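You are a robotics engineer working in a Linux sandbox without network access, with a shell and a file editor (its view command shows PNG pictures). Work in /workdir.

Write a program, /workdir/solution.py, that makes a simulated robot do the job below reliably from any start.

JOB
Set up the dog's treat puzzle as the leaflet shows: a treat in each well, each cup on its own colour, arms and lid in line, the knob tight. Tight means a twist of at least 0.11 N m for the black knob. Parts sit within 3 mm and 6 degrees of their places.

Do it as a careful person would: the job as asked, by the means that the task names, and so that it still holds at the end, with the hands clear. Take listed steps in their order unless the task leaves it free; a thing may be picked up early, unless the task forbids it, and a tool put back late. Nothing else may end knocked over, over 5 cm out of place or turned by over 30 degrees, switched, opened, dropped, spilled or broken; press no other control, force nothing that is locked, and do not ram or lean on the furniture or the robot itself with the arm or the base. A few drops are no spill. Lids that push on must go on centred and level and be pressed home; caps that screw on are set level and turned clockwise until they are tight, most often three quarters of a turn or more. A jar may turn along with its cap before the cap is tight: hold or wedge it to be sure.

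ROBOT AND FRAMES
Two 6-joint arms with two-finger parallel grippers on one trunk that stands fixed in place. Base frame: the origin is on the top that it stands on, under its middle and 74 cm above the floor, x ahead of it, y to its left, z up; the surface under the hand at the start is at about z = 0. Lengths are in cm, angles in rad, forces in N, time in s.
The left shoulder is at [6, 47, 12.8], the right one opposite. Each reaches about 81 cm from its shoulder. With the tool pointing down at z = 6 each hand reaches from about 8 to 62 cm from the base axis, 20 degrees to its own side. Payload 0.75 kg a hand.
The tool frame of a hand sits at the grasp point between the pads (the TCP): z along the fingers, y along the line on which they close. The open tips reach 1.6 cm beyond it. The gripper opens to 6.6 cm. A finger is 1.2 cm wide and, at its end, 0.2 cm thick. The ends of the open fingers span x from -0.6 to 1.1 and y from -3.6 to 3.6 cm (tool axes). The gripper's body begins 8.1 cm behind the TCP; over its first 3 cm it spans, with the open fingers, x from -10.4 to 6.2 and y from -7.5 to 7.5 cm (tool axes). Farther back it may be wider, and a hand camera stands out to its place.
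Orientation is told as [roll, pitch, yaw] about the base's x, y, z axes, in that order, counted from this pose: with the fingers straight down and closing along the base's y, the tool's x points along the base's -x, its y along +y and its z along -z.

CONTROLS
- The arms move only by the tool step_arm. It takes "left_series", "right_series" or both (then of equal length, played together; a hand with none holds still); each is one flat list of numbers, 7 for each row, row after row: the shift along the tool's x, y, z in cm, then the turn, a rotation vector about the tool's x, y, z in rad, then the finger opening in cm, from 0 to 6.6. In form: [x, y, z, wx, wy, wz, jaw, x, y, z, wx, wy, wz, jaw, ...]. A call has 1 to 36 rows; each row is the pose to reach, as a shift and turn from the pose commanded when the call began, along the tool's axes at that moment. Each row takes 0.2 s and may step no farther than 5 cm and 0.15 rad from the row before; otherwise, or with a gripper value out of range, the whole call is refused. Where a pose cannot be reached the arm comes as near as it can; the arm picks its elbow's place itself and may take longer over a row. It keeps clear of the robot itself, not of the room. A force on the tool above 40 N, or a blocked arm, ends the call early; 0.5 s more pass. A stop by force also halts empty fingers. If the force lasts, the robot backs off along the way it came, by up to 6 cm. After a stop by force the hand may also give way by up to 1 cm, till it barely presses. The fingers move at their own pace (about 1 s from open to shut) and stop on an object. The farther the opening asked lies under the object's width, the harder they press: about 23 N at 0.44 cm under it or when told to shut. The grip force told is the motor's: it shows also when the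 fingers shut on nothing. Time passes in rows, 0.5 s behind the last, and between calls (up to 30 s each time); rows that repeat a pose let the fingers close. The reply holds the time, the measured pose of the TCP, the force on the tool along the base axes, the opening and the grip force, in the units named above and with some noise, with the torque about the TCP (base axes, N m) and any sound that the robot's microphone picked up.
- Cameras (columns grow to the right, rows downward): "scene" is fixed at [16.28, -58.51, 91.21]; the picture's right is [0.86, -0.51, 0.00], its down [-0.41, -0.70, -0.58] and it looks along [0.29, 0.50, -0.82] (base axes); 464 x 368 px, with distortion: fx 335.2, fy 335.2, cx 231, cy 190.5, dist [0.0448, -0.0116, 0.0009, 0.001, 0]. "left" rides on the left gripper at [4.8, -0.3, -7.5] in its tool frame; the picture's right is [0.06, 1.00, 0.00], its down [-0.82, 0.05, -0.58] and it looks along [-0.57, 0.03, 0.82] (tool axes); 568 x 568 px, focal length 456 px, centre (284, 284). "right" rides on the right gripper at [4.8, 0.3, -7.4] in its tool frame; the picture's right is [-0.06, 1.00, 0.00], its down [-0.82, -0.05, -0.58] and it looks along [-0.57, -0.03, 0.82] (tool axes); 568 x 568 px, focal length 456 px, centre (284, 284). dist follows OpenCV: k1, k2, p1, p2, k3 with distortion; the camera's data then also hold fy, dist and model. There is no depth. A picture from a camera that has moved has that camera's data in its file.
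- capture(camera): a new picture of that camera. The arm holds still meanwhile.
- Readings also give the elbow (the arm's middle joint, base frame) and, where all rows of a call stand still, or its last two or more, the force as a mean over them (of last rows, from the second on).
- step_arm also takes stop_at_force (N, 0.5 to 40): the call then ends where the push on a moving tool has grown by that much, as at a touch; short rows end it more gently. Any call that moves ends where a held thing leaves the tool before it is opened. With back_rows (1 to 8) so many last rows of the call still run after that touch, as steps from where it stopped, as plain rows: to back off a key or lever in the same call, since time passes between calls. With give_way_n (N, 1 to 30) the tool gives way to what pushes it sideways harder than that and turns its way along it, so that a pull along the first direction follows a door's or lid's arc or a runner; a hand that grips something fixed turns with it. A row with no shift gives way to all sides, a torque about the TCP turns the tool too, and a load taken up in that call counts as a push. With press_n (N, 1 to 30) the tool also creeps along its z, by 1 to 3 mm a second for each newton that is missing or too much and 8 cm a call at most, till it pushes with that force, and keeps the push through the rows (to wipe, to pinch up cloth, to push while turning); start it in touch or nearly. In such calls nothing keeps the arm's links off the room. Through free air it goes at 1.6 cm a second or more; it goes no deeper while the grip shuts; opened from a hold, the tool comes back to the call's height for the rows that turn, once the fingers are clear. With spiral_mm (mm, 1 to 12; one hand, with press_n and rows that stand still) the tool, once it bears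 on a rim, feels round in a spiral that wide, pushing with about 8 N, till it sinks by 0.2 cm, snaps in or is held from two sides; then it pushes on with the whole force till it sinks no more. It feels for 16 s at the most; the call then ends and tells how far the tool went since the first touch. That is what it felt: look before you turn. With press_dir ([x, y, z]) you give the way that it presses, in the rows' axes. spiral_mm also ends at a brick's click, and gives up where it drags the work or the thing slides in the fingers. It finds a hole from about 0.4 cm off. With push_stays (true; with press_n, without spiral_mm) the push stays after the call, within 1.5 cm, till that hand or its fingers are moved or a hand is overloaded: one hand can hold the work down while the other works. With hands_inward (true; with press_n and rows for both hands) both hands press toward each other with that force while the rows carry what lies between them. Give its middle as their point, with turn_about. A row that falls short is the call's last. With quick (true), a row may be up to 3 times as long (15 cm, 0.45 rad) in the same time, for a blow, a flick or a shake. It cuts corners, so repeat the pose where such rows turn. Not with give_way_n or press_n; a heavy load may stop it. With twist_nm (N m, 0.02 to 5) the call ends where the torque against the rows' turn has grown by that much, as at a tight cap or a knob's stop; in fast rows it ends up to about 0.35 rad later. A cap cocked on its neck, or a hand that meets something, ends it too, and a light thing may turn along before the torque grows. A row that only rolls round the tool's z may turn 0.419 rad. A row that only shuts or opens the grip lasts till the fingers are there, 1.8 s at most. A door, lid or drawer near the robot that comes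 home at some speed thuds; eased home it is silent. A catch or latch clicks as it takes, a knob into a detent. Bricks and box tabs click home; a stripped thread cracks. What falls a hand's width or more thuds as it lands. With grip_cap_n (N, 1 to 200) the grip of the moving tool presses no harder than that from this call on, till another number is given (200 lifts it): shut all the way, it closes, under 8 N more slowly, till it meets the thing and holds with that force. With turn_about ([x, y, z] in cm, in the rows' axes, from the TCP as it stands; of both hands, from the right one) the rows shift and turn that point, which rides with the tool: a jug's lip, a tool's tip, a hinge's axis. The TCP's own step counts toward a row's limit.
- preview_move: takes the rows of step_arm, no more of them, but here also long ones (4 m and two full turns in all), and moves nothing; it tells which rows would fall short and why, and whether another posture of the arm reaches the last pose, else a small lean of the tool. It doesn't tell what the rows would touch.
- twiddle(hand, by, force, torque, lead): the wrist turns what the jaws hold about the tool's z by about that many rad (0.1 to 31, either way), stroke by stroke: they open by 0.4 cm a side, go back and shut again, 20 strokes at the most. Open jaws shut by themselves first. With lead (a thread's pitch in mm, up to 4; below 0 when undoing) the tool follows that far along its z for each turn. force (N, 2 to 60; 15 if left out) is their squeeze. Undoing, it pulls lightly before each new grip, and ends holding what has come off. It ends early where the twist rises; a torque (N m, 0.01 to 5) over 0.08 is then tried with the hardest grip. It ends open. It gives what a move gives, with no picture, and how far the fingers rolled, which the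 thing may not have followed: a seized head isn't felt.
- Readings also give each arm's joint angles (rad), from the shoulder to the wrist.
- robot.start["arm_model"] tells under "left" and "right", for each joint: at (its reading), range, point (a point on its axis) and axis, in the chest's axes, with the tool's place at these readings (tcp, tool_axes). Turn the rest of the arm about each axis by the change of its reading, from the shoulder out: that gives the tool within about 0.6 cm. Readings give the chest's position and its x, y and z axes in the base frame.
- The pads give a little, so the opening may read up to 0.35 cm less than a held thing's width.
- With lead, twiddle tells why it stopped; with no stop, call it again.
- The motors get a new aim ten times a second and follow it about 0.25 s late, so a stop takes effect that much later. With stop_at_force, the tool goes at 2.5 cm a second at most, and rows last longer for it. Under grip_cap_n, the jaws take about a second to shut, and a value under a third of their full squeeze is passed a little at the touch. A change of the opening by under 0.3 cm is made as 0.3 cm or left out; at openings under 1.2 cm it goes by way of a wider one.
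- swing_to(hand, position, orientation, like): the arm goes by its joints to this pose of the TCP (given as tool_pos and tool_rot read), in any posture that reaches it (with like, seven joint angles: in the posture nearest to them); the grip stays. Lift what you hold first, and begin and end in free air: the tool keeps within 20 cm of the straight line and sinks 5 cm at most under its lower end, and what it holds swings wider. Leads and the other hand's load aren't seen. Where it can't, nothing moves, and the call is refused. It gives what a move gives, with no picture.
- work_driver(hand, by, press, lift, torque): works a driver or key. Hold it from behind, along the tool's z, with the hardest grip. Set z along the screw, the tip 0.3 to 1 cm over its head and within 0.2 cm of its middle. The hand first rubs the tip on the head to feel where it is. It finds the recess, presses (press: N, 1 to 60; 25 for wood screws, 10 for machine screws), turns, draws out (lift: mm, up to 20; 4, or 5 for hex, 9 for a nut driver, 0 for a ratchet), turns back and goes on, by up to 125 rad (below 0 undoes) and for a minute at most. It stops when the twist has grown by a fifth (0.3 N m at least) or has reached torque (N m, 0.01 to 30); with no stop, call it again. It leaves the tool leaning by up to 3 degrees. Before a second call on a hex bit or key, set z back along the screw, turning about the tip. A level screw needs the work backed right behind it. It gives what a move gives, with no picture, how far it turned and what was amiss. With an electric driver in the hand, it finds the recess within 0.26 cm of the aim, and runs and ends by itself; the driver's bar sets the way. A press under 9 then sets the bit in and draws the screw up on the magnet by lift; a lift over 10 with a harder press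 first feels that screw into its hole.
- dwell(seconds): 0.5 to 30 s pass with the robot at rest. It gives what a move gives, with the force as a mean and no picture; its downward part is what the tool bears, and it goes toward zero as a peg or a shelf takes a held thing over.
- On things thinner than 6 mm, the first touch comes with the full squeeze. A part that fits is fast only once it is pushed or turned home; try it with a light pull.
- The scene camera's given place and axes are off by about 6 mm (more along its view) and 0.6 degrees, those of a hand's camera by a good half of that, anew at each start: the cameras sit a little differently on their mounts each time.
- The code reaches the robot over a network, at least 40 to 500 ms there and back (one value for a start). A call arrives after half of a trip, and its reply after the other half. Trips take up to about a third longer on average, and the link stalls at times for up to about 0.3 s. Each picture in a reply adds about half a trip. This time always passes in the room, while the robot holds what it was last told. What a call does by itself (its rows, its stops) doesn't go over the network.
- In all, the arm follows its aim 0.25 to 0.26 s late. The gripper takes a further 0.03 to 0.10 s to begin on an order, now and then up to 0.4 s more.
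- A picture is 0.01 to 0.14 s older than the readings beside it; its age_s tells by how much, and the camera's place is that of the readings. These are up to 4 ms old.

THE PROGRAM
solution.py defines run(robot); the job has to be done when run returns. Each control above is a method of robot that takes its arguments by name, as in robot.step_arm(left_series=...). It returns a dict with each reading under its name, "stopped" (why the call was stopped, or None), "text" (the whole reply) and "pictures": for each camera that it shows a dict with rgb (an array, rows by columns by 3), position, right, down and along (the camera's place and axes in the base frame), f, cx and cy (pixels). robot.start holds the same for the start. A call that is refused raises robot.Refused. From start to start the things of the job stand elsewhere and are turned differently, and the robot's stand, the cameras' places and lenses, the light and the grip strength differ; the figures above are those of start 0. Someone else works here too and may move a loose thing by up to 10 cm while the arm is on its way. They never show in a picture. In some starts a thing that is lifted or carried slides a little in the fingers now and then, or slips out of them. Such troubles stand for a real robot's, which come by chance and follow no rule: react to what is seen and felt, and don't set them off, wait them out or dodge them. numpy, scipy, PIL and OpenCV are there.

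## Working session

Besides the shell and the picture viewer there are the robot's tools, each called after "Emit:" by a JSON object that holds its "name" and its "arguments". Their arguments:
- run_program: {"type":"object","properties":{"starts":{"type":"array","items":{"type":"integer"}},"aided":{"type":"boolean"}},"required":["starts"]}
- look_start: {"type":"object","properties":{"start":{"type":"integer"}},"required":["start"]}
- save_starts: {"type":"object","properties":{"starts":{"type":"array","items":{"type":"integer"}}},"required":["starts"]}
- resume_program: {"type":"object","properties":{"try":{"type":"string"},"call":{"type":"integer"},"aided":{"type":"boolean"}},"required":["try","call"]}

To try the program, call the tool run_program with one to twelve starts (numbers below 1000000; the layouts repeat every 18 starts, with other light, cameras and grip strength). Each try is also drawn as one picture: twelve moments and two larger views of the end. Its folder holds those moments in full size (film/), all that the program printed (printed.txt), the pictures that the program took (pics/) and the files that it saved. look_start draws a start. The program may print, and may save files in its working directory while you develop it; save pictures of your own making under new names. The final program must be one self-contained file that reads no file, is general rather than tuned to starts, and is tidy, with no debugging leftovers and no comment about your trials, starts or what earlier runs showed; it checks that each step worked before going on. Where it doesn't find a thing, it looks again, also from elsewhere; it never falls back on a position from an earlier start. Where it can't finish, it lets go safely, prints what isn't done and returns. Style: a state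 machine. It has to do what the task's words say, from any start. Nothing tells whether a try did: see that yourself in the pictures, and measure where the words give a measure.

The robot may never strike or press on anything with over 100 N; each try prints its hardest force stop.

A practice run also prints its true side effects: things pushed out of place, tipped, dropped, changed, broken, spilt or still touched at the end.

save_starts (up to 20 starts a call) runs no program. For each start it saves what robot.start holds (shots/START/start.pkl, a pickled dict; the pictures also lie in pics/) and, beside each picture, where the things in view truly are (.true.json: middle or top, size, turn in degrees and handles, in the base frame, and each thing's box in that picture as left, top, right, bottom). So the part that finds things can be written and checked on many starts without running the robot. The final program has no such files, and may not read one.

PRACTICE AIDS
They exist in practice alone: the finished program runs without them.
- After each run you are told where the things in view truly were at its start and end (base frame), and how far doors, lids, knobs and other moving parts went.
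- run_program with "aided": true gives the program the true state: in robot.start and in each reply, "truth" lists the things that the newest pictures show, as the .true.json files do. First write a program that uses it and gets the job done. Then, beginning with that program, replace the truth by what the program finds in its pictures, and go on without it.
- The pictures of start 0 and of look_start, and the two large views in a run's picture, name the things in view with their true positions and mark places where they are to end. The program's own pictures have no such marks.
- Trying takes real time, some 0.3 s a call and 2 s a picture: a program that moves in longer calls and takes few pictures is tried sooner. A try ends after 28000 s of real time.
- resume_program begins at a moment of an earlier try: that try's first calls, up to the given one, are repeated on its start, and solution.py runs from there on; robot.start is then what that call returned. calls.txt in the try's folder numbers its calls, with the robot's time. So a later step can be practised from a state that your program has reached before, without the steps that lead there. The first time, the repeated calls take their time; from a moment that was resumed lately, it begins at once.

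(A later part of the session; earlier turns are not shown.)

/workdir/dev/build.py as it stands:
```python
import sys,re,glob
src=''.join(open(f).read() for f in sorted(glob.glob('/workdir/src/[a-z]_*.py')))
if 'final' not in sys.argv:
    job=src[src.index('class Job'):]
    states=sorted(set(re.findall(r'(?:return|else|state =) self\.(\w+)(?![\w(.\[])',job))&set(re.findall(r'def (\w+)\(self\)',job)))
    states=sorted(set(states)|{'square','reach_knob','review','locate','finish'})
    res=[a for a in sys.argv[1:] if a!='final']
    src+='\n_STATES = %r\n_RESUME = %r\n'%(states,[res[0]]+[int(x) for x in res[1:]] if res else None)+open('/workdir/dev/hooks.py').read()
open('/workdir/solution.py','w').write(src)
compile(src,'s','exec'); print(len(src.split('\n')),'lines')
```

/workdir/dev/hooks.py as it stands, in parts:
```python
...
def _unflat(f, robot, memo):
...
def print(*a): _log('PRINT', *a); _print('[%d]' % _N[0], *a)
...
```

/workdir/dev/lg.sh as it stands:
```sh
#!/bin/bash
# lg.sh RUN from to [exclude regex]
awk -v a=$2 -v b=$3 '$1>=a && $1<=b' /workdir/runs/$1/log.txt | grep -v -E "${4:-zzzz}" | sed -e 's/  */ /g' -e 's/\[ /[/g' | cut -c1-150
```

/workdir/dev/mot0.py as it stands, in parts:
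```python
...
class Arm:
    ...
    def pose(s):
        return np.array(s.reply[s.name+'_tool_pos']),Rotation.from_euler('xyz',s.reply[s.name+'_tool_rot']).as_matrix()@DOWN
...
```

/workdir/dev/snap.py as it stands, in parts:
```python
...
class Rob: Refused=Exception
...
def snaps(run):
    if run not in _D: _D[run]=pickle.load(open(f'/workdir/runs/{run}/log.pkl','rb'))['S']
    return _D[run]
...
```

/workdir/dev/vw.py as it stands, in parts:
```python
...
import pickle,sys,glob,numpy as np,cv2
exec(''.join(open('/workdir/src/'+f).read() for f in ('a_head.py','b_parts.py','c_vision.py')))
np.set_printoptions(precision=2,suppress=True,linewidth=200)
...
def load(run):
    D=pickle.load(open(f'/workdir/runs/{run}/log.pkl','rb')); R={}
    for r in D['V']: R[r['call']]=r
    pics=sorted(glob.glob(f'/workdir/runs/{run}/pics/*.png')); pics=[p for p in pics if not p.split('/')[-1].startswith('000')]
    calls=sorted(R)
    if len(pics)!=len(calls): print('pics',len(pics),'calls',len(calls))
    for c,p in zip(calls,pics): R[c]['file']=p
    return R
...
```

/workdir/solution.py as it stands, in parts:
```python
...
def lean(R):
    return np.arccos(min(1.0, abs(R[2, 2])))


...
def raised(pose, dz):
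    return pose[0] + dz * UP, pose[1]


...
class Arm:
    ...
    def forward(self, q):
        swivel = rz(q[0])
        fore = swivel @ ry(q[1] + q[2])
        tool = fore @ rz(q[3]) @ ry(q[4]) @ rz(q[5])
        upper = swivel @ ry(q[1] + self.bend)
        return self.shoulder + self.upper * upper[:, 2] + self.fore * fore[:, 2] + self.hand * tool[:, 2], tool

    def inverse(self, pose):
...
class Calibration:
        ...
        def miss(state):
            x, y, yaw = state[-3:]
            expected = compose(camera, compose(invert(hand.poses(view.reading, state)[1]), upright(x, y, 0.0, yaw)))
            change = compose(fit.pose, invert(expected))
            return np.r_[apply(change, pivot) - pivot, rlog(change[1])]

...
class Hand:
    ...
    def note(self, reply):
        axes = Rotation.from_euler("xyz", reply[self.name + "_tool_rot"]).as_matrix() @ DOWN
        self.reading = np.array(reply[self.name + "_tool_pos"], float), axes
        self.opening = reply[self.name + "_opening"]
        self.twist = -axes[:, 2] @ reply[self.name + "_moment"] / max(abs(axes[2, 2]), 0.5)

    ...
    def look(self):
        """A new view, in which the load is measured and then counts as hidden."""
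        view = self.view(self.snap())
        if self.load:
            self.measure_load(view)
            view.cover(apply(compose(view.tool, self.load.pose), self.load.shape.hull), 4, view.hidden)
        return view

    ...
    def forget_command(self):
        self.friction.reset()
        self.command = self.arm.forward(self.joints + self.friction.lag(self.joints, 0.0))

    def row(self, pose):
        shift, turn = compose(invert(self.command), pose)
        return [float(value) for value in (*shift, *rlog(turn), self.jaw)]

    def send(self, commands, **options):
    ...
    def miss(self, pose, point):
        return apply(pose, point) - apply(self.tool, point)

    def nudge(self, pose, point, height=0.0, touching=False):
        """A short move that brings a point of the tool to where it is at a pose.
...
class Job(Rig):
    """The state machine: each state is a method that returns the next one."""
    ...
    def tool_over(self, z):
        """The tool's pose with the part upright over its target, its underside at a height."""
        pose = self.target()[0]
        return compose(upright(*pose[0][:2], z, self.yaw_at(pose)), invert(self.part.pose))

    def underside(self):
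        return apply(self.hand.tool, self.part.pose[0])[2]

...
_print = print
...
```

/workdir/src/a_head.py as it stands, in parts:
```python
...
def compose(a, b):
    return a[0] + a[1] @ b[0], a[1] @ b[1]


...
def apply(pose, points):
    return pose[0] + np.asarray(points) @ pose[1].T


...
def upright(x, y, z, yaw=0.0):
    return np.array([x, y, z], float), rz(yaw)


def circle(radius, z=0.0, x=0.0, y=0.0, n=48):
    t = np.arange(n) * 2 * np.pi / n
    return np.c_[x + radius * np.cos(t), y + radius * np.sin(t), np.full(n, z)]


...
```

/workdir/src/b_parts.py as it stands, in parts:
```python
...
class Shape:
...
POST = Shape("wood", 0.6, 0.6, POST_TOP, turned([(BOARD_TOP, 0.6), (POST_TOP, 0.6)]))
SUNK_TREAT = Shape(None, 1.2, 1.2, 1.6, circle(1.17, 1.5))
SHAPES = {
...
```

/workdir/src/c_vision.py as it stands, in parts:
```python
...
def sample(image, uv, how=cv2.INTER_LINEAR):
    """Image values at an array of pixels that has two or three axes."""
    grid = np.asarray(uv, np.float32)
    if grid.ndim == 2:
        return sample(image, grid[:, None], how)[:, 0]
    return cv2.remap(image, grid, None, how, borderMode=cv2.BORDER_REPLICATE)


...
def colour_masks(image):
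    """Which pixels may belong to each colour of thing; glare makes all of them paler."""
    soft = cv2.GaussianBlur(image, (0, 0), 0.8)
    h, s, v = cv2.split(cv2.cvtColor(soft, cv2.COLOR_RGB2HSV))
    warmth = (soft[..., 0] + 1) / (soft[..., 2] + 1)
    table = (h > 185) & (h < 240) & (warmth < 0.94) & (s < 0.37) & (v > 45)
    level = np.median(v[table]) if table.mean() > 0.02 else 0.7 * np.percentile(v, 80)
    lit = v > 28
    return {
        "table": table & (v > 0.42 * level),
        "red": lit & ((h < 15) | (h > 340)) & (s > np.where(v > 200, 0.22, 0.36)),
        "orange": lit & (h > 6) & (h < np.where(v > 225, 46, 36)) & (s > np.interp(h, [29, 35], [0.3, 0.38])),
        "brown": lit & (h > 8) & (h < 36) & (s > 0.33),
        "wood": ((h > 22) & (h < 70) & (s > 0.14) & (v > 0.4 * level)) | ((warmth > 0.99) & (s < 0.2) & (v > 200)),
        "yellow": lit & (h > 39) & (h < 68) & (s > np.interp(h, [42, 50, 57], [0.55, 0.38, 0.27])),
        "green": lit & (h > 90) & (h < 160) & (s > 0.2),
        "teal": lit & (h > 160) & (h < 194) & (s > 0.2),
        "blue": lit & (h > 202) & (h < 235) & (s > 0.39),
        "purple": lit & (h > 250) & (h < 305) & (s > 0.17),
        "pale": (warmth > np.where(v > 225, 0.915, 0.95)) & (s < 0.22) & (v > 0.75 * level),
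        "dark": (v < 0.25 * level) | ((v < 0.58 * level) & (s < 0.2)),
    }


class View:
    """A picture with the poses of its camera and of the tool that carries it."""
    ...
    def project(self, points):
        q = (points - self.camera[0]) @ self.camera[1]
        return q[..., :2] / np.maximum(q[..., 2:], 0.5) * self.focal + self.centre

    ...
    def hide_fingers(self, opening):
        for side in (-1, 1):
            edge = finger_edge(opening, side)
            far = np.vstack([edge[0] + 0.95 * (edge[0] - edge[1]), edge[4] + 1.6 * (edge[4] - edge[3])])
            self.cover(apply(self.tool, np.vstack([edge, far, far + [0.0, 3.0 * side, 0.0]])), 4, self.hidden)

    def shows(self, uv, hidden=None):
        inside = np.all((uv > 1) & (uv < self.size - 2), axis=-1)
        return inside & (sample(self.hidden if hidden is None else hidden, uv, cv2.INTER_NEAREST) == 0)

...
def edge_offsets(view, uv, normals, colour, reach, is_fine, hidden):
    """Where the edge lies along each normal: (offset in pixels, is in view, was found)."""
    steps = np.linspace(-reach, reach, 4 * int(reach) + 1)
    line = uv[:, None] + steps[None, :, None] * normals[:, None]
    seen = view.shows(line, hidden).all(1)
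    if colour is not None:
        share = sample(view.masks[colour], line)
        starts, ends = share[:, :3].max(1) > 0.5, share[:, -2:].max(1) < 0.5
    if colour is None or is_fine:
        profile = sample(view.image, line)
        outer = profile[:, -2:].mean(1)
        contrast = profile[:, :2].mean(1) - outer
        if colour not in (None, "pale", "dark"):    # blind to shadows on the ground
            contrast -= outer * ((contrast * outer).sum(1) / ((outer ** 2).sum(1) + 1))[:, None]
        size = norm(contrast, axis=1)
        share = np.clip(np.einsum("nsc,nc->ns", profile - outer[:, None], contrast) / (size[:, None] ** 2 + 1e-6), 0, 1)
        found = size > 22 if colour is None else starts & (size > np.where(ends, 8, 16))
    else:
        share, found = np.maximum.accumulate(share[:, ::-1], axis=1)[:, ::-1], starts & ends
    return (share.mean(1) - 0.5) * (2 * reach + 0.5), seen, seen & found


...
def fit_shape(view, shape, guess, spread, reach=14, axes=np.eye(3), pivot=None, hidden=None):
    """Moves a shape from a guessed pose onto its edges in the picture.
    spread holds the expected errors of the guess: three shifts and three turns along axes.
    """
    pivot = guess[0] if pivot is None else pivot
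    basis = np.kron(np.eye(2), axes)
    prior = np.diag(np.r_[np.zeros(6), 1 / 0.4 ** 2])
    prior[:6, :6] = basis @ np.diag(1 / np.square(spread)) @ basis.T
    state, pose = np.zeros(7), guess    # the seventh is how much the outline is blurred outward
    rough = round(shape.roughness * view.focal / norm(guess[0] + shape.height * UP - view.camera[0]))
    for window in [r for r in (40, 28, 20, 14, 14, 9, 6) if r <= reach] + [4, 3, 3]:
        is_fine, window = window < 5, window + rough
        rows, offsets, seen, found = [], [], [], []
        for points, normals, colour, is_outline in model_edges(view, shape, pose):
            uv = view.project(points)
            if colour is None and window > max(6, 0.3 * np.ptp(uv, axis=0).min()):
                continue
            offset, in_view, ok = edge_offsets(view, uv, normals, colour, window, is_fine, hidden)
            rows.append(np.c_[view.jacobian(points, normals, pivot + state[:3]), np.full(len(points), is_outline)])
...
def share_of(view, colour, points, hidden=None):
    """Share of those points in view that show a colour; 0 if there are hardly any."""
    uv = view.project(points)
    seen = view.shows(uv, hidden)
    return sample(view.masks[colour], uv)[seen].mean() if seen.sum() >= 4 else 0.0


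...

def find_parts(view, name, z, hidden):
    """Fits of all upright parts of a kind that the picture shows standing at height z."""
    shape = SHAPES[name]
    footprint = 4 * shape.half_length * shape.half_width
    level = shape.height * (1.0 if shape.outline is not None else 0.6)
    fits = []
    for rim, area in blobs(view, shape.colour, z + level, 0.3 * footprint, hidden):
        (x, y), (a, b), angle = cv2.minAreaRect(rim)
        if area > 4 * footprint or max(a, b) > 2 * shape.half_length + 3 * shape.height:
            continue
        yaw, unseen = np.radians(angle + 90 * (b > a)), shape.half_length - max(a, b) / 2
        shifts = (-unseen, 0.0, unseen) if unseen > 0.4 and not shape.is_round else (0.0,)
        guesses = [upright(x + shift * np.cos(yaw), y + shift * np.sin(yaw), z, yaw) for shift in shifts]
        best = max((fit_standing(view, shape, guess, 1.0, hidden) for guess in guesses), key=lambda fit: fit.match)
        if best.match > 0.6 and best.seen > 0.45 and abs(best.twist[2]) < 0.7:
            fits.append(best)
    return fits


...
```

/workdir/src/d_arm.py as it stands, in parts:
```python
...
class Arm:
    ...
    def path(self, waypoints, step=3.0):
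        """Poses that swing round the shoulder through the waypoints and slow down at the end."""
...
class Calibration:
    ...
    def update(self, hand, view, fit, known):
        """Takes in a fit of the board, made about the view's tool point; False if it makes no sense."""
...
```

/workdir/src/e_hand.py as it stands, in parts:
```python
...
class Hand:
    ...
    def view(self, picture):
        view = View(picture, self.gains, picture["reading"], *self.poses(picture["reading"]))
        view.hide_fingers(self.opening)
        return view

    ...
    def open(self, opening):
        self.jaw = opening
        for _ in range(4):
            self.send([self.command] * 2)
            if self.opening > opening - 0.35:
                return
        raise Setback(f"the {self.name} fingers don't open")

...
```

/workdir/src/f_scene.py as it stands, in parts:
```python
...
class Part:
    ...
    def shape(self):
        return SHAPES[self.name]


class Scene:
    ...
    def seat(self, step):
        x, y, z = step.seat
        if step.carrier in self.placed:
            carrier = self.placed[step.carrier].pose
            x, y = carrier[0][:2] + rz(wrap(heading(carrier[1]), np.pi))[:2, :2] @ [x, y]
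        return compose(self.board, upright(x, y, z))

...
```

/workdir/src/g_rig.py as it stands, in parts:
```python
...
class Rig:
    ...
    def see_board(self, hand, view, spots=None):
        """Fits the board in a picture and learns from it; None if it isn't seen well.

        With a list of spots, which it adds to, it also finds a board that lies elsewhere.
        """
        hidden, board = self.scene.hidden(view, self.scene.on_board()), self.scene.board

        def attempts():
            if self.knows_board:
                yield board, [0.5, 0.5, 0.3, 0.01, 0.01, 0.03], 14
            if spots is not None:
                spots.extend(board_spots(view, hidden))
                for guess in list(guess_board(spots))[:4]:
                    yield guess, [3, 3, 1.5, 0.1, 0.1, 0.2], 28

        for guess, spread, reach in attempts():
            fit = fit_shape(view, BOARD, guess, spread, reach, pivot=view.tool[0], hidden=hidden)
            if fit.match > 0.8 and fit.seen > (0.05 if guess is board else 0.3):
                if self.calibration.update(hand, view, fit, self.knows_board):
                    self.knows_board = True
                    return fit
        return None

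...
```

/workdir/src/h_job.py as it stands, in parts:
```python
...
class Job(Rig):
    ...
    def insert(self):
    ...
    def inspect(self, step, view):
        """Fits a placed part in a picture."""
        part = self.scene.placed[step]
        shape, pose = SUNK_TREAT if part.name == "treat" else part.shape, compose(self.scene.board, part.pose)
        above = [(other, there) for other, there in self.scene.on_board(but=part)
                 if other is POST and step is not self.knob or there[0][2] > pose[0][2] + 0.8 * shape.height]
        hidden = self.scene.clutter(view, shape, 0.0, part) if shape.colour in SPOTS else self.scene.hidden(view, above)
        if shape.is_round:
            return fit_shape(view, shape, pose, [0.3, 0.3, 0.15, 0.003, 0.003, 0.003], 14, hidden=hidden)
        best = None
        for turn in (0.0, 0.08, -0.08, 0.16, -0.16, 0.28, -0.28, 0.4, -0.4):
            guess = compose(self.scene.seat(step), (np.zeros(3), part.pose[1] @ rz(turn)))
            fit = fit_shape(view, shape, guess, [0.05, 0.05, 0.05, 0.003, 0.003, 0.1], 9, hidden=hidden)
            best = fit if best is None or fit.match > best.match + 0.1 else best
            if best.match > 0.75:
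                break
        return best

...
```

View /workdir/dev/v.png

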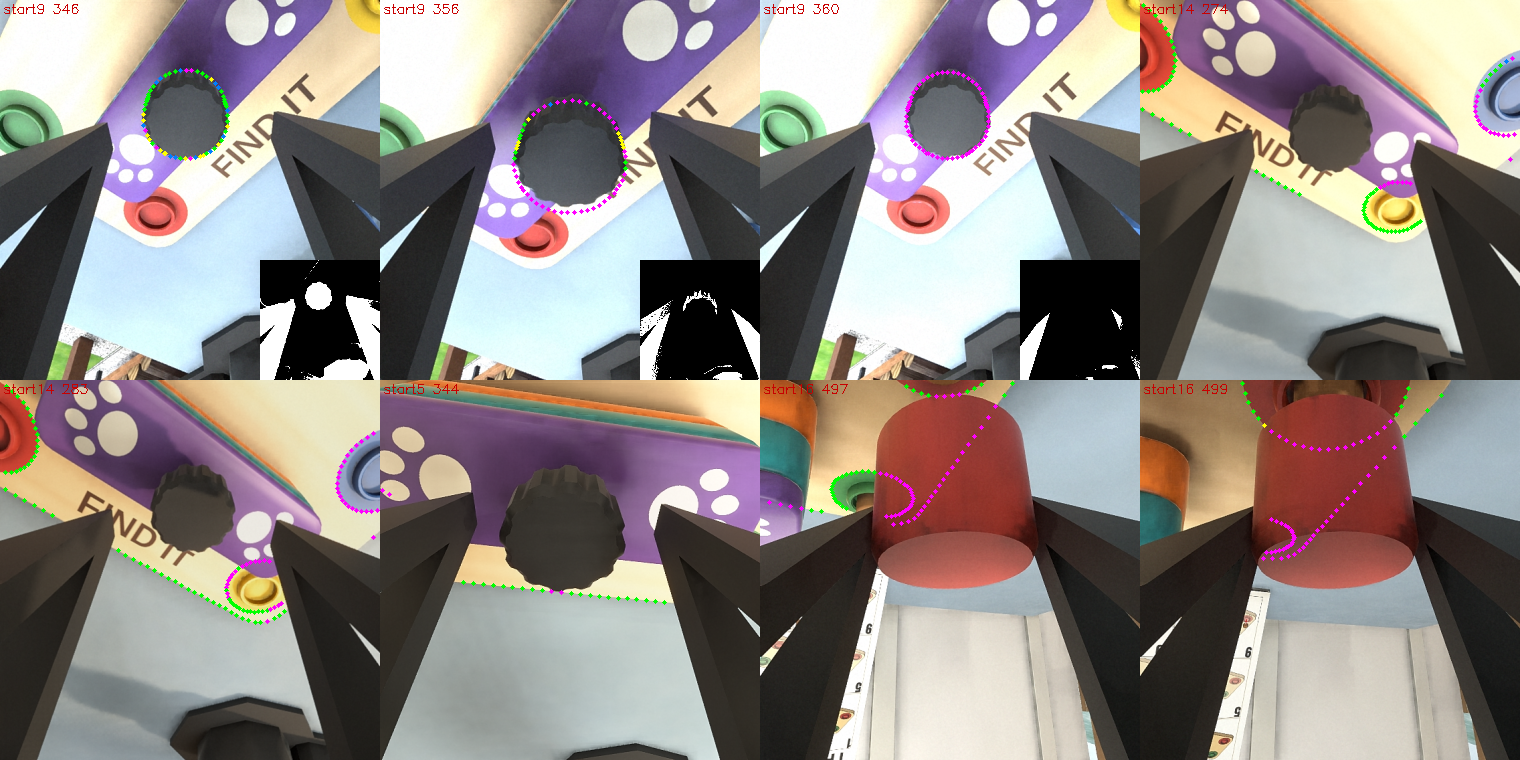

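```bash
cd /workdir && dev/lg.sh 022_start0 246 312 "inspect (ora)" | cut -c1-130 | head -90; echo; dev/lg.sh 022_start3 518 531 "inspect"
```

```text
 246 GRASP 
 247 nudge z 2.56 miss [-0. -0.17 -0.14] ang 0.8 
 249 nudge z 1.82 miss [0. -0.04 -0.02] ang 0.3 
 249 settle n=1 [0. -0.04 -0.02] bias [2. -2. -6. 7. 7. -4.]
 250 nudge z 0.92 miss [-0.01 -0.04 0.08] ang 0.4 
 251 nudge z 0.32 miss [-0.01 -0.02 0.02] ang 0.4 
 251 settle n=1 [-0.01 -0.02 0.02] bias [2. -3. -5. 5. 5. -1.]
 252 jaw (20.0,) 4.73 calls 1 tips 0.04
 254 load seen 0.68 match 0.98 d [0.05 0. 0.1 ] [-0.1 0.5 0.3] at [0.55 0. 1.9 ] open 4.73
 254 CARRY 
 258 load seen 0.68 match 0.97 d [-0. 0. 0.01] [-0.1 -0.1 0.1] at [0.55 0. 1.91] open 4.73
 258 board left OK seen 0.17 match 1.00 tw [-0.01 0.05 0.03] [-0.1 -0.1 0.1] slack 0.034 strain 1 [39.57 -3.28] -89.4
 258 inspect teal arm seen 0.00 match 0.00 off [0. 0. 0.] yaw 0.2 +-57.3
 258 LOWER left yaw -1.56 tilt 0.36 along 0.0 cost 0.42 spot None
 259 nudge z 11.60 miss [-0.02 0.02 0.12] ang 0.3 
 260 load seen 0.69 match 1.00 d [-0.01 0. 0.02] [-0.1 -0.1 0.1] at [0.54 0.01 1.93] open 4.73
 260 board left OK seen 0.09 match 1.00 tw [-0.08 0.07 0. ] [0. -0. 0.] slack 0.050 strain 1 [39.53 -3.25] -89.4
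 260 inspect teal arm seen 0.00 match 0.00 off [0. 0. 0.] yaw 0.2 +-57.3
 261 nudge z 10.75 miss [-0.03 0.03 0.29] ang 0.3 
 262 nudge z 10.75 miss [0.1 -0.02 0.03] ang 0.2 
 263 nudge z 10.75 miss [-0.06 0.04 -0.23] ang 0.5 
 263 settle n=3 [-0.06 0.04 -0.23] bias [2. -3. 1. -2. -4. 3.]
 263 INSERT 
 264 nudge z 9.50 miss [-0.02 -0.01 -0.16] ang 0.4 T
 265 nudge z 7.70 miss [-0.02 0.08 -1.26] ang 1.0 T
 266 nudge z 7.45 miss [-0.04 0.02 -1.47] ang 1.2 T
 267 nudge z 7.20 miss [-0.03 0. -1.69] ang 1.2 T
 268 PRINT the lid doesn't go down
 268 RECOVER 
 269 CARRY 
 272 load seen 0.69 match 0.98 d [0.01 0. -0.01] [-0. 0.2 -0.1] at [0.55 0.01 1.92] open 4.73
 272 board left OK seen 0.16 match 1.00 tw [-0.02 -0.01 -0.03] [-0.1 -0.1 0. ] slack 0.026 strain 0 [39.54 -3.26] -89.5
 272 inspect teal arm seen 0.00 match 0.00 off [0. 0. 0.] yaw 0.2 +-57.3
 272 LOWER left yaw -1.56 tilt 0.36 along 0.0 cost 0.41 spot None
 273 nudge z 11.60 miss [0.06 0.05 0.06] ang 0.1 
 274 load seen 0.69 match 1.00 d [-0. -0. 0.] [0.1 -0. 0. ] at [0.55 0.01 1.92] open 4.73
 274 board left OK seen 0.09 match 1.00 tw [-0.01 0.02 0.02] [-0. -0. 0.1] slack 0.053 strain 0 [39.53 -3.26] -89.4
 274 inspect teal arm seen 0.00 match 0.00 off [0. 0. 0.] yaw 0.2 +-57.3
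 275 nudge z 10.75 miss [0.07 -0.04 0.33] ang 0.2 
 276 nudge z 10.75 miss [-0.02 -0.05 -0.38] ang 0.3 
 277 nudge z 10.75 miss [0.13 0.01 0.39] ang 0.2 
 278 nudge z 10.75 miss [0.08 -0.01 -0.11] ang 0.1 
 278 settle n=4 [0.08 -0.01 -0.11] bias [2. 1. -9. -3. 1. -1.]
 278 INSERT 
 279 nudge z 9.50 miss [-0.12 0.1 -0.18] ang 0.5 T
 280 nudge z 7.70 miss [-0.13 0.08 -1.33] ang 1.1 T
 281 nudge z 7.45 miss [-0.13 0.07 -1.57] ang 1.4 T
 282 nudge z 7.20 miss [-0.05 0.02 -1.72] ang 1.3 T
 283 PRINT the lid doesn't go down
 283 RECOVER 
 284 CARRY 
 287 load seen 0.69 match 1.00 d [0.01 0. -0.01] [-0. 0.2 -0.1] at [0.56 0.01 1.91] open 4.73
 287 board left OK seen 0.16 match 1.00 tw [-0.02 -0.03 0.01] [0.1 -0.1 0. ] slack 0.026 strain 0 [39.54 -3.27] -89.4
 287 inspect teal arm seen 0.00 match 0.00 off [0. 0. 0.] yaw 0.2 +-57.3
 287 LOWER left yaw -1.56 tilt 0.36 along 0.0 cost 0.41 spot None
 288 nudge z 11.60 miss [0.09 0.09 -0.07] ang 0.3 
 289 load seen 0.69 match 1.00 d [-0.01 0. 0.01] [-0. -0. 0.1] at [0.55 0.01 1.93] open 4.73
 289 board left OK seen 0.11 match 1.00 tw [-0.06 0.03 0.03] [-0. -0.1 -0. ] slack 0.024 strain 1 [39.52 -3.26] -89.5
 289 inspect teal arm seen 0.00 match 0.00 off [0. 0. 0.] yaw 0.2 +-57.3
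 290 nudge z 10.75 miss [-0.1 0.07 -0.21] ang 0.6 
 291 nudge z 10.75 miss [0.25 -0.4 0.17] ang 1.3 
 292 nudge z 10.75 miss [0.02 0.05 -0.03] ang 0.4 
 292 settle n=3 [0.02 0.05 -0.03] bias [1. -1. -3. -2. -2. 0.]
 292 INSERT 
 293 nudge z 9.50 miss [0.04 0.11 -0.13] ang 0.7 T
 294 nudge z 7.70 miss [-0.03 0.12 -1.27] ang 1.0 T
 295 nudge z 7.45 miss [-0.02 0.1 -1.5 ] ang 1.6 T
 296 nudge z 7.20 miss [-0.01 0.06 -1.72] ang 1.5 T
 297 PRINT the lid doesn't go down
 297 RECOVER 
 298 CARRY 
 301 load seen 0.69 match 1.00 d [0.01 -0. -0.02] [0. 0.2 -0.1] at [0.56 0.01 1.91] open 4.73
 301 board left OK seen 0.16 match 1.00 tw [-0.03 0.01 -0.01] [-0. -0.1 0.1] slack 0.027 strain 0 [39.52 -3.25] -89.5
 301 inspect teal arm seen 0.00 match 0.00 off [0. 0. 0.] yaw 0.2 +-57.3
 301 LOWER left yaw -1.56 tilt 0.36 along 0.0 cost 0.41 spot None
 302 nudge z 11.60 miss [-0.04 0.07 0.15] ang 0.3 
 303 load seen 0.69 match 1.00 d [-0.01 0. 0.02] [-0.1 -0. 0.1] at [0.55 0.01 1.92] open 4.73
 303 board left OK seen 0.10 match 1.00 tw [-0. 0.07 0.02] [-0.1 0. -0.1] slack 0.046 strain 1 [39.51 -3.24] -89.5
 303 inspect teal arm seen 0.00 match 0.00 off [0. 0. 0.] yaw 0.2 +-57.3
 304 nudge z 10.75 miss [-0.05 0.09 0.14] ang 0.2 
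 305 nudge z 10.75 miss [0.09 -0.23 0.12] ang 0.5 
 306 nudge z 10.75 miss [-0.08 0.1 -0.01] ang 0.6 
 307 nudge z 10.75 miss [-0.04 0.02 -0.06] ang 0.4 
 307 settle n=4 [-0.04 0.02 -0.06] bias [1. -2. -2. -3. -1. 1.]
 307 INSERT 
 308 nudge z 9.50 miss [0.06 -0.04 -0.11] ang 0.2 T
 309 nudge z 7.70 miss [0. 0. -0.17] ang 0.2 T
 309 RELEASE 
 310 jaw (6.1,) 6.14 calls 1 tips 8.05
 311 CHECK 

 520 load seen 0.53 match 1.00 d [-0.01 0. 0.03] [0. -0. -0.] at [0.15 0.02 2.35] open 2.23
 520 board right OK seen 0.23 match 1.00 tw [0.1 0.21 0.08] [0.1 -0.1 0. ] slack 0.023 strain 11 [34. -8.81] 11.8
 520 LOWER right yaw 0.89 tilt 0.12 along 0.0 cost 1.02 spot None
 521 nudge z 4.30 miss [-0.1 0.24 0.03] ang 0.4 
 522 load seen 0.53 match 1.00 d [0.01 0.01 0. ] [0. -0. -0.] at [0.16 0.02 2.35] open 2.23
 522 board right OK seen 0.24 match 1.00 tw [-0.1 -0.07 0.01] [0.1 -0.1 -0.1] slack 0.027 strain 2 [33.95 -8.86] 11.8
 523 nudge z 3.45 miss [0.14 0.13 0.06] ang 0.7 
 524 nudge z 3.45 miss [0.08 0.13 0.53] ang 0.7 
 525 nudge z 3.45 miss [-0.08 -0.04 0.25] ang 0.5 
 526 nudge z 3.45 miss [-0.08 -0.03 0.26] ang 0.5 
 527 nudge z 3.45 miss [0.11 0.15 0.2 ] ang 0.7 
 528 nudge z 3.45 miss [-0.17 -0.17 -0.03] ang 1.0 
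 529 nudge z 3.45 miss [-0.14 -0.22 0.01] ang 1.1 
 530 nudge z 3.45 miss [-0.13 -0.19 0.02] ang 1.0 
 530 PRINT the right hand doesn't come to rest where it should
 530 RECOVER 
 531 CARRY 
```

```bash
cd /workdir && cat > dev/ed.py <<'E'
def sub(f,a,b):
    s=open('/workdir/src/'+f).read(); assert s.count(a)==1,(f,a,s.count(a)); open('/workdir/src/'+f,'w').write(s.replace(a,b))
E
python3 - <<'E'
import sys; sys.path.insert(0,'dev')
from ed import sub
V='c_vision.py'
sub(V,"""    level = np.median(v[table]) if table.mean() > 0.02 else 0.7 * np.percentile(v, 80)
""","""    bright = np.percentile(v, 80)
    level = np.median(v[table & (v > 0.5 * bright)]) if np.mean(table & (v > 0.5 * bright)) > 0.03 else 0.8 * bright
""")
sub(V,"found = size > 22 if colour is None else starts & (size > np.where(ends, 8, 16))",
      "found = size > (22 if colour is None else np.where(starts, np.where(ends, 8, 16), 40))")
sub(V,"""    for window in [r for r in (40, 28, 20, 14, 14, 9, 6) if r <= reach] + [4, 3, 3]:""",
"""    if shape.colour is None:
        reach = min(reach, 0.3 * np.ptp(view.project(apply(guess, shape.hull)), axis=0).min())
    for window in [r for r in (28, 20, 14, 14, 9, 6) if r <= reach] + [4, 3, 3]:""")
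sub(V,"""def find_parts(view""","""def fit_sunk_treat(view, seat, hidden):
    \"\"\"Fits the top of a treat in its well, where it shows against the dark gap round it.\"\"\"
    grey = view.image.sum(2)

    def contrast(pose):
        inner, outer = (sample(grey, view.project(apply(pose, circle(r, SUNK_TREAT.height)))) for r in (1.05, 1.28))
        return np.minimum((inner - outer) / (inner + 1), 0.3).mean()

    guess = max((compose(seat, upright(x, y, 0.0)) for x, y in product(np.linspace(-0.4, 0.4, 9), repeat=2)), key=contrast)
    fit = fit_shape(view, SUNK_TREAT, guess, [0.2, 0.2, 0.15, 0.003, 0.003, 0.003], 4, hidden=hidden)
    return fit if contrast(fit.pose) > 0.08 else replace(fit, match=0.0)


def find_parts(view""")
sub('b_parts.py',"SUNK_TREAT = Shape(None, 1.2, 1.2, 1.6, circle(1.17, 1.5))","SUNK_TREAT = Shape(None, 1.2, 1.2, 1.5, circle(1.17, 1.5))")
J='h_job.py'
sub(J,"""        shape, pose = SUNK_TREAT if part.name == "treat" else part.shape, compose(self.scene.board, part.pose)
""","""        shape, pose = part.shape, compose(self.scene.board, part.pose)
""")
sub(J,"""        if shape.is_round:
            return fit_shape(view, shape, pose""","""        if part.name == "treat":
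            return fit_sunk_treat(view, self.scene.seat(step), hidden)
        if shape.is_round:
            return fit_shape(view, shape, pose""")
sub('g_rig.py',"""            if fit.match > 0.8 and fit.seen > (0.05 if guess is board else 0.3):
                if self.calibration.update(hand, view, fit, self.knows_board):
                    self.knows_board = True
                    return fit
""","""            if fit.match > 0.8 and fit.seen > (0.03 if guess is board else 0.3):
                if self.calibration.update(hand, view, fit, self.knows_board):
                    self.knows_board = True
                    return fit
            if guess is board and fit.seen < 0.06:
                return replace(fit, information=np.zeros((6, 6)))
""")
sub('g_rig.py',"""None if it isn't seen well.""","""None if the picture speaks against it.""")
E
cat > dev/sunk.py <<'E'
import sys,re; sys.path.insert(0,'/workdir/dev')
import vw
from snap import *
pos=[];neg=[]
for run in sys.argv[1:]:
    R=vw.load(run); S=snaps(run)
    for i,(n,name,f) in enumerate(S):
        if name not in('check','lower'): continue
        j=_unflat(f,Rob(),{})
        if j.step.name!='treat' or j.spot: continue
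        end=S[i+1][0] if i+1<len(S) else 1e9
        for c in ([c for c in R if n<c<=end] if name=='check' else [n]):
            if c not in R: continue
            r=R[c]; pic=dict(r['pic'],rgb=cv2.imread(r['file'])[...,::-1].copy())
            v=View(pic,r['gains'],r['reading'],r['tool'],r['fits'][-1][4]); v.hide_fingers(r['opening'])
            if name=='lower': j.scene.placed[j.step]=Part('treat',upright(*j.step.seat))
            fit=j.inspect(j.step,v); o=fit.pose[0]-j.scene.seat(j.step)[0]
            (pos if name=='check' else neg).append((run[4:],c,round(fit.seen,2),round(fit.match,2),round(norm(o[:2]),2),round(o[2],2)))
print(len(pos),'pos; weak:',[tuple(str(x) for x in p) for p in pos if p[3]<.8 or p[4]>.38 or abs(p[5])>.25])
print(len(neg),'neg; strong:',[tuple(str(x) for x in p) for p in neg if p[3]>.3])
E
python3 dev/sunk.py $(cd runs; ls -d 022_*) 017_start6
```

```text
Traceback (most recent call last):
  File "/workdir/dev/sunk.py", line 9, in <module>
    j=_unflat(f,Rob(),{})
      ^^^^^^^
NameError: name '_unflat' is not defined
```

```bash
cd /workdir && sed -i 's/^from snap import \*$/from snap import *\nfrom snap import _unflat/' dev/sunk.py && python3 dev/sunk.py $(cd runs; ls -d 022_*) 017_start6
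```

```text
75 pos; weak: [('start11', '157', '0.0', '0.0', '0.57', '0.0'), ('start11', '159', '0.0', '0.0', '0.28', '0.0'), ('start11', '195', '0.63', '0.24', '0.36', '0.09'), ('start11', '197', '0.68', '0.41', '0.45', '0.07'), ('start11', '199', '0.0', '0.0', '0.57', '0.0'), ('start11', '201', '0.0', '0.0', '0.41', '0.0'), ('start11', '203', '0.68', '0.54', '0.31', '0.05'), ('start11', '254', '0.48', '0.17', '0.43', '-0.04'), ('start11', '256', '0.63', '0.0', '0.13', '0.13'), ('start11', '258', '0.0', '0.0', '0.5', '0.0'), ('start11', '260', '0.0', '0.0', '0.57', '0.0'), ('start11', '262', '0.67', '0.0', '0.2', '0.09'), ('start5', '471', '0.62', '0.0', '0.3', '0.1'), ('start8', '132', '0.43', '0.0', '0.42', '-0.05'), ('start8', '134', '0.0', '0.0', '0.22', '0.0'), ('start8', '167', '1.0', '0.52', '0.08', '0.14'), ('start8', '169', '1.0', '0.67', '0.37', '0.03'), ('start8', '171', '0.28', '0.0', '0.39', '-0.01'), ('start8', '173', '0.0', '0.0', '0.14', '0.0'), ('start8', '175', '1.0', '0.65', '0.4', '0.04')]
55 neg; strong: [('start0', '158', '1.0', '0.37', '0.18', '0.03'), ('start0', '482', '1.0', '0.55', '0.4', '0.03'), ('start0', '502', '1.0', '0.58', '0.34', '0.12'), ('start0', '546', '1.0', '0.57', '0.43', '0.1'), ('start11', '181', '0.77', '1.0', '0.25', '-0.06'), ('start16', '409', '1.0', '0.43', '0.36', '-0.09'), ('start16', '429', '1.0', '0.4', '0.35', '0.09'), ('start16', '473', '1.0', '0.48', '0.44', '0.11'), ('start3', '142', '1.0', '0.45', '0.1', '-0.03'), ('start3', '165', '1.0', '0.32', '0.17', '-0.07'), ('start3', '263', '1.0', '0.43', '0.2', '-0.06'), ('start3', '496', '1.0', '0.58', '0.3', '0.03'), ('start3', '520', '1.0', '0.42', '0.28', '0.01'), ('start3', '534', '1.0', '0.47', '0.42', '0.02'), ('start3', '576', '1.0', '0.35', '0.31', '0.03'), ('start5',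 '173', '1.0', '0.48', '0.2', '-0.0'), ('start5', '521', '1.0', '0.45', '0.29', '-0.09'), ('start8', '160', '1.0', '1.0', '0.1', '0.02'), ('start8', '197', '1.0', '0.55', '0.17', '0.05'), ('start8', '223', '1.0', '0.53', '0.22', '0.21'), ('start9', '162', '1.0', '0.6', '0.23', '-0.05'), ('start9', '185', '1.0', '0.58', '0.21', '-0.05'), ('start9', '236', '1.0', '0.48', '0.1', '0.03'), ('start9', '256', '1.0', '0.43', '0.1', '-0.01'), ('start6', '422', '1.0', '0.5', '0.36', '0.14'), ('start6', '499', '1.0', '0.7', '0.3', '0.05'), ('start6', '520', '1.0', '0.5', '0.41', '0.02'), ('start6', '563', '1.0', '0.43', '0.38', '0.01')]
```

```bash
cd /workdir && python3 - <<'E'
import sys; sys.path.insert(0,'dev')
from ed import sub
sub('c_vision.py',"""        inner, outer = (sample(grey, view.project(apply(pose, circle(r, SUNK_TREAT.height)))) for r in (1.05, 1.28))
        return np.minimum((inner - outer) / (inner + 1), 0.3).mean()
""","""        inner, outer = (view.project(apply(pose, circle(radius, SUNK_TREAT.height))) for radius in (1.05, 1.28))
        drop = 1 - sample(grey, outer) / (sample(grey, inner) + 1)
        seen = view.shows(outer, hidden) & view.shows(inner, hidden)
        return np.minimum(drop[seen], 0.3).sum() / max(seen.sum(), 16)
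""")
sub('c_vision.py',"    return fit if contrast(fit.pose) > 0.08","    fit.c=(round(float(contrast(fit.pose)),2),round(float(share_of(view,'brown',apply(fit.pose,circle(0.7,1.6)),hidden)),1))\n    return fit if contrast(fit.pose) > -0.08")
s=open('dev/sunk.py').read()
s=s.replace("round(o[2],2)))","round(o[2],2),getattr(fit,'c',None)))")
s=s[:s.index('print(len(pos)')]+"""
for nm,L in (('pos',pos),('neg',neg)): print(nm,' '.join('%s:%s m%.2f c%s'%(p[0][5:],p[1],p[3],p[6]) for p in sorted(L,key=lambda p:p[6][0] if p[6] else 0) if p[2]>.3 and p[6]).replace(', ',','))
"""
open('dev/sunk.py','w').write(s)
E
python3 dev/sunk.py $(cd runs; ls -d 022_*) 017_start6
```

```text
pos 5:471 m0.97 c(-0.07,1.0) 11:254 m0.21 c(0.09,1.0) 11:262 m0.60 c(0.09,1.0) 11:256 m0.47 c(0.1,1.0) 11:195 m0.31 c(0.11,1.0) 11:197 m0.48 c(0.14,1.0) 11:203 m0.52 c(0.15,1.0) 14:200 m1.00 c(0.18,1.0) 16:395 m0.97 c(0.18,1.0) 8:175 m0.65 c(0.18,1.0) 8:167 m0.52 c(0.19,1.0) 8:169 m0.67 c(0.19,1.0) 16:416 m1.00 c(0.23,1.0) 3:506 m1.00 c(0.23,1.0) 6:527 m1.00 c(0.26,1.0) 0:468 m1.00 c(0.27,1.0) 0:489 m1.00 c(0.28,1.0) 16:436 m1.00 c(0.28,1.0) 3:544 m1.00 c(0.28,1.0) 6:506 m1.00 c(0.28,1.0) 11:155 m1.00 c(0.29,1.0) 3:467 m1.00 c(0.29,1.0) 6:429 m1.00 c(0.29,1.0) 0:143 m1.00 c(0.3,1.0) 0:165 m1.00 c(0.3,1.0) 0:221 m1.00 c(0.3,1.0) 0:241 m1.00 c(0.3,1.0) 0:510 m1.00 c(0.3,1.0) 0:553 m1.00 c(0.3,1.0) 11:131 m1.00 c(0.3,1.0) 11:153 m1.00 c(0.3,1.0) 11:161 m1.00 c(0.3,1.0) 14:127 m1.00 c(0.3,1.0) 14:150 m1.00 c(0.3,1.0) 14:222 m1.00 c(0.3,1.0) 16:131 m1.00 c(0.3,1.0) 16:152 m1.00 c(0.3,1.0) 16:210 m1.00 c(0.3,1.0) 16:232 m1.00 c(0.3,1.0) 16:480 m1.00 c(0.3,1.0) 3:149 m1.00 c(0.3,1.0) 3:174 m1.00 c(0.3,1.0) 3:250 m1.00 c(0.3,1.0) 3:274 m1.00 c(0.3,1.0) 3:585 m1.00 c(0.3,1.0) 5:131 m1.00 c(0.3,1.0) 5:180 m1.00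 c(0.3,1.0) 5:230 m1.00 c(0.3,1.0) 5:250 m1.00 c(0.3,1.0) 5:451 m1.00 c(0.3,1.0) 5:530 m0.98 c(0.3,1.0) 5:555 m1.00 c(0.3,1.0) 8:128 m1.00 c(0.3,1.0) 8:130 m1.00 c(0.3,1.0) 8:132 m1.00 c(0.3,1.0) 8:136 m1.00 c(0.3,1.0) 9:172 m1.00 c(0.3,1.0) 9:192 m1.00 c(0.3,1.0) 9:243 m1.00 c(0.3,1.0) 9:265 m1.00 c(0.3,1.0) 6:147 m1.00 c(0.3,1.0) 6:169 m1.00 c(0.3,1.0) 6:171 m1.00 c(0.3,1.0) 6:228 m1.00 c(0.3,1.0) 6:263 m1.00 c(0.3,1.0) 6:572 m1.00 c(0.3,1.0)
neg 5:464 m0.13 c(-0.05,0.0) 0:461 m0.25 c(-0.04,0.0) 14:118 m0.05 c(-0.03,0.9) 16:387 m0.15 c(-0.03,0.0) 11:117 m0.15 c(-0.01,1.0) 8:115 m0.08 c(0.0,1.0) 14:193 m0.08 c(0.01,0.0) 6:160 m0.15 c(0.02,1.0) 11:146 m0.18 c(0.03,1.0) 5:124 m0.33 c(0.05,1.0) 5:243 m0.05 c(0.05,0.0) 14:213 m0.17 c(0.06,0.0) 6:243 m0.03 c(0.06,0.0) 5:221 m0.15 c(0.08,0.0) 16:144 m0.25 c(0.09,1.0) 0:132 m0.18 c(0.1,1.0) 0:214 m0.13 c(0.11,0.0) 16:123 m0.25 c(0.11,1.0) 16:429 m0.40 c(0.12,0.2) 3:460 m0.28 c(0.12,0.2) 0:158 m0.37 c(0.13,1.0) 16:196 m0.13 c(0.13,0.0) 16:409 m0.43 c(0.13,0.1) 3:520 m0.42 c(0.13,0.3) 9:162 m0.60 c(0.13,1.0) 16:473 m0.48 c(0.14,0.2) 3:534 m0.47 c(0.14,0.0) 3:576 m0.35 c(0.14,0.4) 5:521 m0.45 c(0.14,0.4) 6:212 m0.25 c(0.14,0.2) 0:234 m0.22 c(0.15,0.0) 0:502 m0.58 c(0.15,0.2) 0:546 m0.57 c(0.15,0.0) 11:243 m0.95 c(0.15,1.0) 3:263 m0.43 c(0.15,0.0) 9:185 m0.58 c(0.15,1.0) 6:138 m0.30 c(0.15,1.0) 6:563 m0.43 c(0.15,0.0) 0:482 m0.55 c(0.16,0.0) 16:223 m0.25 c(0.16,0.0) 3:142 m0.45 c(0.16,1.0) 3:496 m0.58 c(0.16,0.4) 9:236 m0.48 c(0.16,0.3) 9:256 m0.43 c(0.16,0.3) 6:499 m0.70 c(0.16,0.3) 11:225 m0.25 c(0.17,1.0) 3:165 m0.32 c(0.17,1.0) 3:243 m0.28 c(0.17,0.3) 5:173 m0.38 c(0.17,1.0) 6:422 m0.50 c(0.17,0.2) 6:520 m0.50 c(0.17,0.0) 8:223 m0.53 c(0.18,1.0) 8:197 m0.55 c(0.19,1.0) 11:181 m1.00 c(0.29,1.0) 8:160 m1.00 c(0.3,1.0)
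```

```bash
cd /workdir && python3 - <<'E'
s=open('src/c_vision.py').read()
a=s.index("def fit_sunk_treat"); b=s.index("def find_parts")
s=s[:a]+'''def fit_sunk_treat(view, seat, hidden):
    """Fits the top of a treat in its well: an even brown disc within a gap of another shade."""
    def distinctness(pose):
        rings = [view.project(apply(pose, circle(radius, SUNK_TREAT.height))) for radius in (0.6, 1.05, 1.28)]
        seen = view.shows(np.array(rings), hidden).all(0)
        core, inner, outer = (sample(view.image, ring)[seen] for ring in rings)
        inside, outside = (np.minimum(norm(ring - core, axis=1) / (norm(core, axis=1) + 1), 0.3) for ring in (inner, outer))
        return (outside - inside).sum() / max(seen.sum(), 16)

    guesses = [compose(seat, upright(x, y, 0.0)) for x, y in product(np.linspace(-0.4, 0.4, 9), repeat=2)]
    fit = fit_shape(view, SUNK_TREAT, max(guesses, key=distinctness), [0.2, 0.2, 0.15, 0.003, 0.003, 0.003], 4, hidden=hidden)
    is_brown = share_of(view, "brown", apply(fit.pose, circle(0.7, SUNK_TREAT.height)), hidden) > 0.6
    return fit if is_brown and fit.match > 0.8 else replace(fit, match=0.0)


'''+s[b:]
open('src/c_vision.py','w').write(s)
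s=open('dev/sunk.py').read()
s=s[:s.index('\nfor nm,L')]+"""
print(len(pos),'pos; weak:',[tuple(str(x) for x in p[:6]) for p in pos if p[2]>.2 and (p[3]<.9 or p[4]>.38 or abs(p[5])>.25)])
print(len(neg),'neg; strong:',[tuple(str(x) for x in p[:6]) for p in neg if p[3]>.3])
"""
open('dev/sunk.py','w').write(s)
E
python3 dev/sunk.py $(cd runs; ls -d 022_*) 017_start6
python3 dev/build.py 022_start0 263 && cat >> solution.py <<'E'
def _ins(j):
    h = j.hand; k = [0]
    def z(): return 'z %.2f off %s' % (j.underside(), -h.miss(j.tool_over(j.underside()), j.part.pose[0])[:2])
    def stuck(dx, dy):
        pose = j.tool_over(9.4); pose = pose[0] + [dx, dy, 0], pose[1]
        h.nudge(j.tool_over(9.9), j.part.pose[0], touching=True)
        h.nudge(pose, j.part.pose[0], touching=True); h.nudge(pose, j.part.pose[0], touching=True)
        h.nudge(raised(pose, -1.1), j.part.pose[0], touching=True)
        _print('stuck?', z()); return j.underside() > 8.7
    for mode in 'swswswsw':
        a = k[0] // 2 * 1.6; k[0] += 1
        if not stuck(0.2 * np.cos(a), 0.2 * np.sin(a)): continue
        if mode == 's':
            r = j.robot.step_arm(**{h.name + '_series': h.row(h.command) * 3}, press_n=4, spiral_mm=3, press_dir=[float(x) for x in -h.command[1][2]])
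            h.note(r); h.forget_command(); _print('  spiral', z(), r['time'], r['stopped'])
        else:
            aim = h.arm.inverse(h.command); t = np.arange(1, 25)
            h.send([h.arm.forward(aim + 0.018 * np.array([0, 0, 0, np.sin(i * 1.05), np.sin(i * 0.785), 0]) * min(1, i / 6)) for i in t])
            _print('  wiggle', z(), _T['time'])
        h.look(); _print('  load', j.part.pose[0], np.degrees(lean(compose(h.tool, j.part.pose)[1])).round(1))
Job.insert = _ins
E
```

```text
75 pos; weak: [('start11', '195', '0.7', '0.0', '0.52', '0.07'), ('start11', '197', '0.68', '0.0', '0.43', '0.09'), ('start11', '203', '0.7', '0.0', '0.39', '0.03'), ('start11', '254', '0.57', '0.0', '0.13', '-0.07'), ('start11', '256', '0.68', '0.0', '0.48', '0.02'), ('start11', '262', '0.7', '0.0', '0.36', '0.04'), ('start14', '200', '0.78', '0.94', '0.41', '0.04'), ('start3', '506', '1.0', '0.82', '0.04', '0.11'), ('start8', '167', '1.0', '0.0', '0.46', '0.11'), ('start8', '169', '1.0', '0.0', '0.41', '0.01'), ('start8', '171', '0.35', '0.81', '0.41', '0.05'), ('start8', '175', '1.0', '0.0', '0.45', '0.03')]
55 neg; strong: [('start11', '181', '0.77', '0.98', '0.29', '-0.02'), ('start11', '243', '0.7', '0.93', '0.53', '-0.01'), ('start8', '160', '1.0', '1.0', '0.05', '-0.06')]
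1974 lines
```

Emit:
{"name": "resume_program", "arguments": {"try": "022_start0", "call": 263}}

```text
start 0: the program ran to its end; ended at 477 s after 42 calls; force stops 0; side effects: dp lid is still touched; picture: runs/023_start0/film.png
truly, at the start (base frame, cm): puzzle board middle [39.9, -3.3, 5.2], turned -89.0 degrees; red puzzle cup middle [18.7, -11.1, 1.9], turned 32.0 degrees; yellow puzzle cup middle [70.4, -34.1, 1.9], turned 169.0 degrees; blue puzzle cup middle [20.4, -31.6, 1.9], turned -76.0 degrees; green puzzle cup middle [31.0, -28.9, 1.9], turned -37.0 degrees; white spacer middle [25.1, 37.0, 0.5], turned -103.0 degrees; orange puzzle arm middle [21.5, 20.1, 1.2], turned 86.0 degrees; teal puzzle arm middle [32.5, 25.7, 1.2], turned -122.0 degrees; purple puzzle lid middle [51.6, 37.0, 0.6], turned 64.0 degrees; round dog treat middle [43.4, -28.4, 1.2], turned -87.0 degrees; round dog treat middle [43.3, -33.7, 1.2], turned -87.0 degrees; round dog treat middle [43.7, -38.8, 1.2], turned -87.0 degrees; round dog treat middle [43.8, -44.4, 1.2], turned -87.0 degrees; round dog treat middle [48.8, -27.7, 1.2], turned -87.0 degrees; round dog treat middle [48.7, -33.4, 1.2], turned -87.0 degrees; round dog treat middle [49.4, -38.7, 1.2], turned -87.0 degrees
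truly, at the end (base frame, cm): puzzle board middle [39.9, -3.3, 5.2], turned -89.0 degrees; red puzzle cup middle [18.7, -11.1, 1.9], turned 32.0 degrees; yellow puzzle cup middle [70.4, -34.1, 1.9], turned 169.0 degrees; blue puzzle cup middle [20.4, -31.6, 1.9], turned -76.0 degrees; green puzzle cup middle [31.0, -28.9, 1.9], turned -37.0 degrees; orange puzzle arm middle [40.0, -3.3, 4.4], turned 90.0 degrees; teal puzzle arm middle [39.9, -3.3, 6.7], turned -90.0 degrees; purple puzzle lid middle [40.0, -3.4, 9.6], turned -89.0 degrees; round dog treat middle [48.8, -27.7, 1.2], turned -87.0 degrees; round dog treat middle [48.7, -33.4, 1.2], turned -87.0 degrees; round dog treat middle [49.4, -38.7, 1.2], turned -87.0 degrees; round dog treat middle [49.7, -44.4, 1.2], turned -87.0 degrees; black knob middle [54.1, 5.6, 1.4], turned -176.0 degrees; leaflet middle [67.9, -5.0, 13.3], turned -90.0 degrees; steel treat tray middle [46.3, -36.2, 0.5], turned -87.0 degrees
stuck? z 8.98 off [ 0.1  -0.09]
  spiral z 8.82 off [-0.01  0.12] 419.3 stopped in row 3 (left hand): it sank and bears again, or is held from two sides; the commanded pose is now the measured one
  load [0.55 0.01 1.91] 0.9
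stuck? z 9.10 off [ 0.17 -0.11]
  wiggle z 9.09 off [ 0.18 -0.06] 429.4
  load [0.56 0.01 1.91] 1.2
stuck? z 8.02 off [0.03 0.15]
stuck? z 8.42 off [-0.05  0.1 ]
stuck? z 8.08 off [-0.06  0.01]
stuck? z 8.92 off [-0.03 -0.04]
  wiggle z 8.78 off [-0.03  0.04] 452.7
  load [0.55 0.01 1.91] 0.8
stuck? z 9.10 off [ 0.01 -0.21]
  spiral z 7.92 off [-0.1   0.06] 466.6 stopped in row 3 (left hand): it sank and bears again, or is held from two sides; the commanded pose is now the measured one
  load [0.56 0.01 1.92] 0.6
stuck? z 9.07 off [ 0.07 -0.2 ]
  wiggle z 9.07 off [ 0.04 -0.03] 476.9
  load [0.57 0.01 1.92] 0.8
calls 305 robot time 476.9 real 210
```

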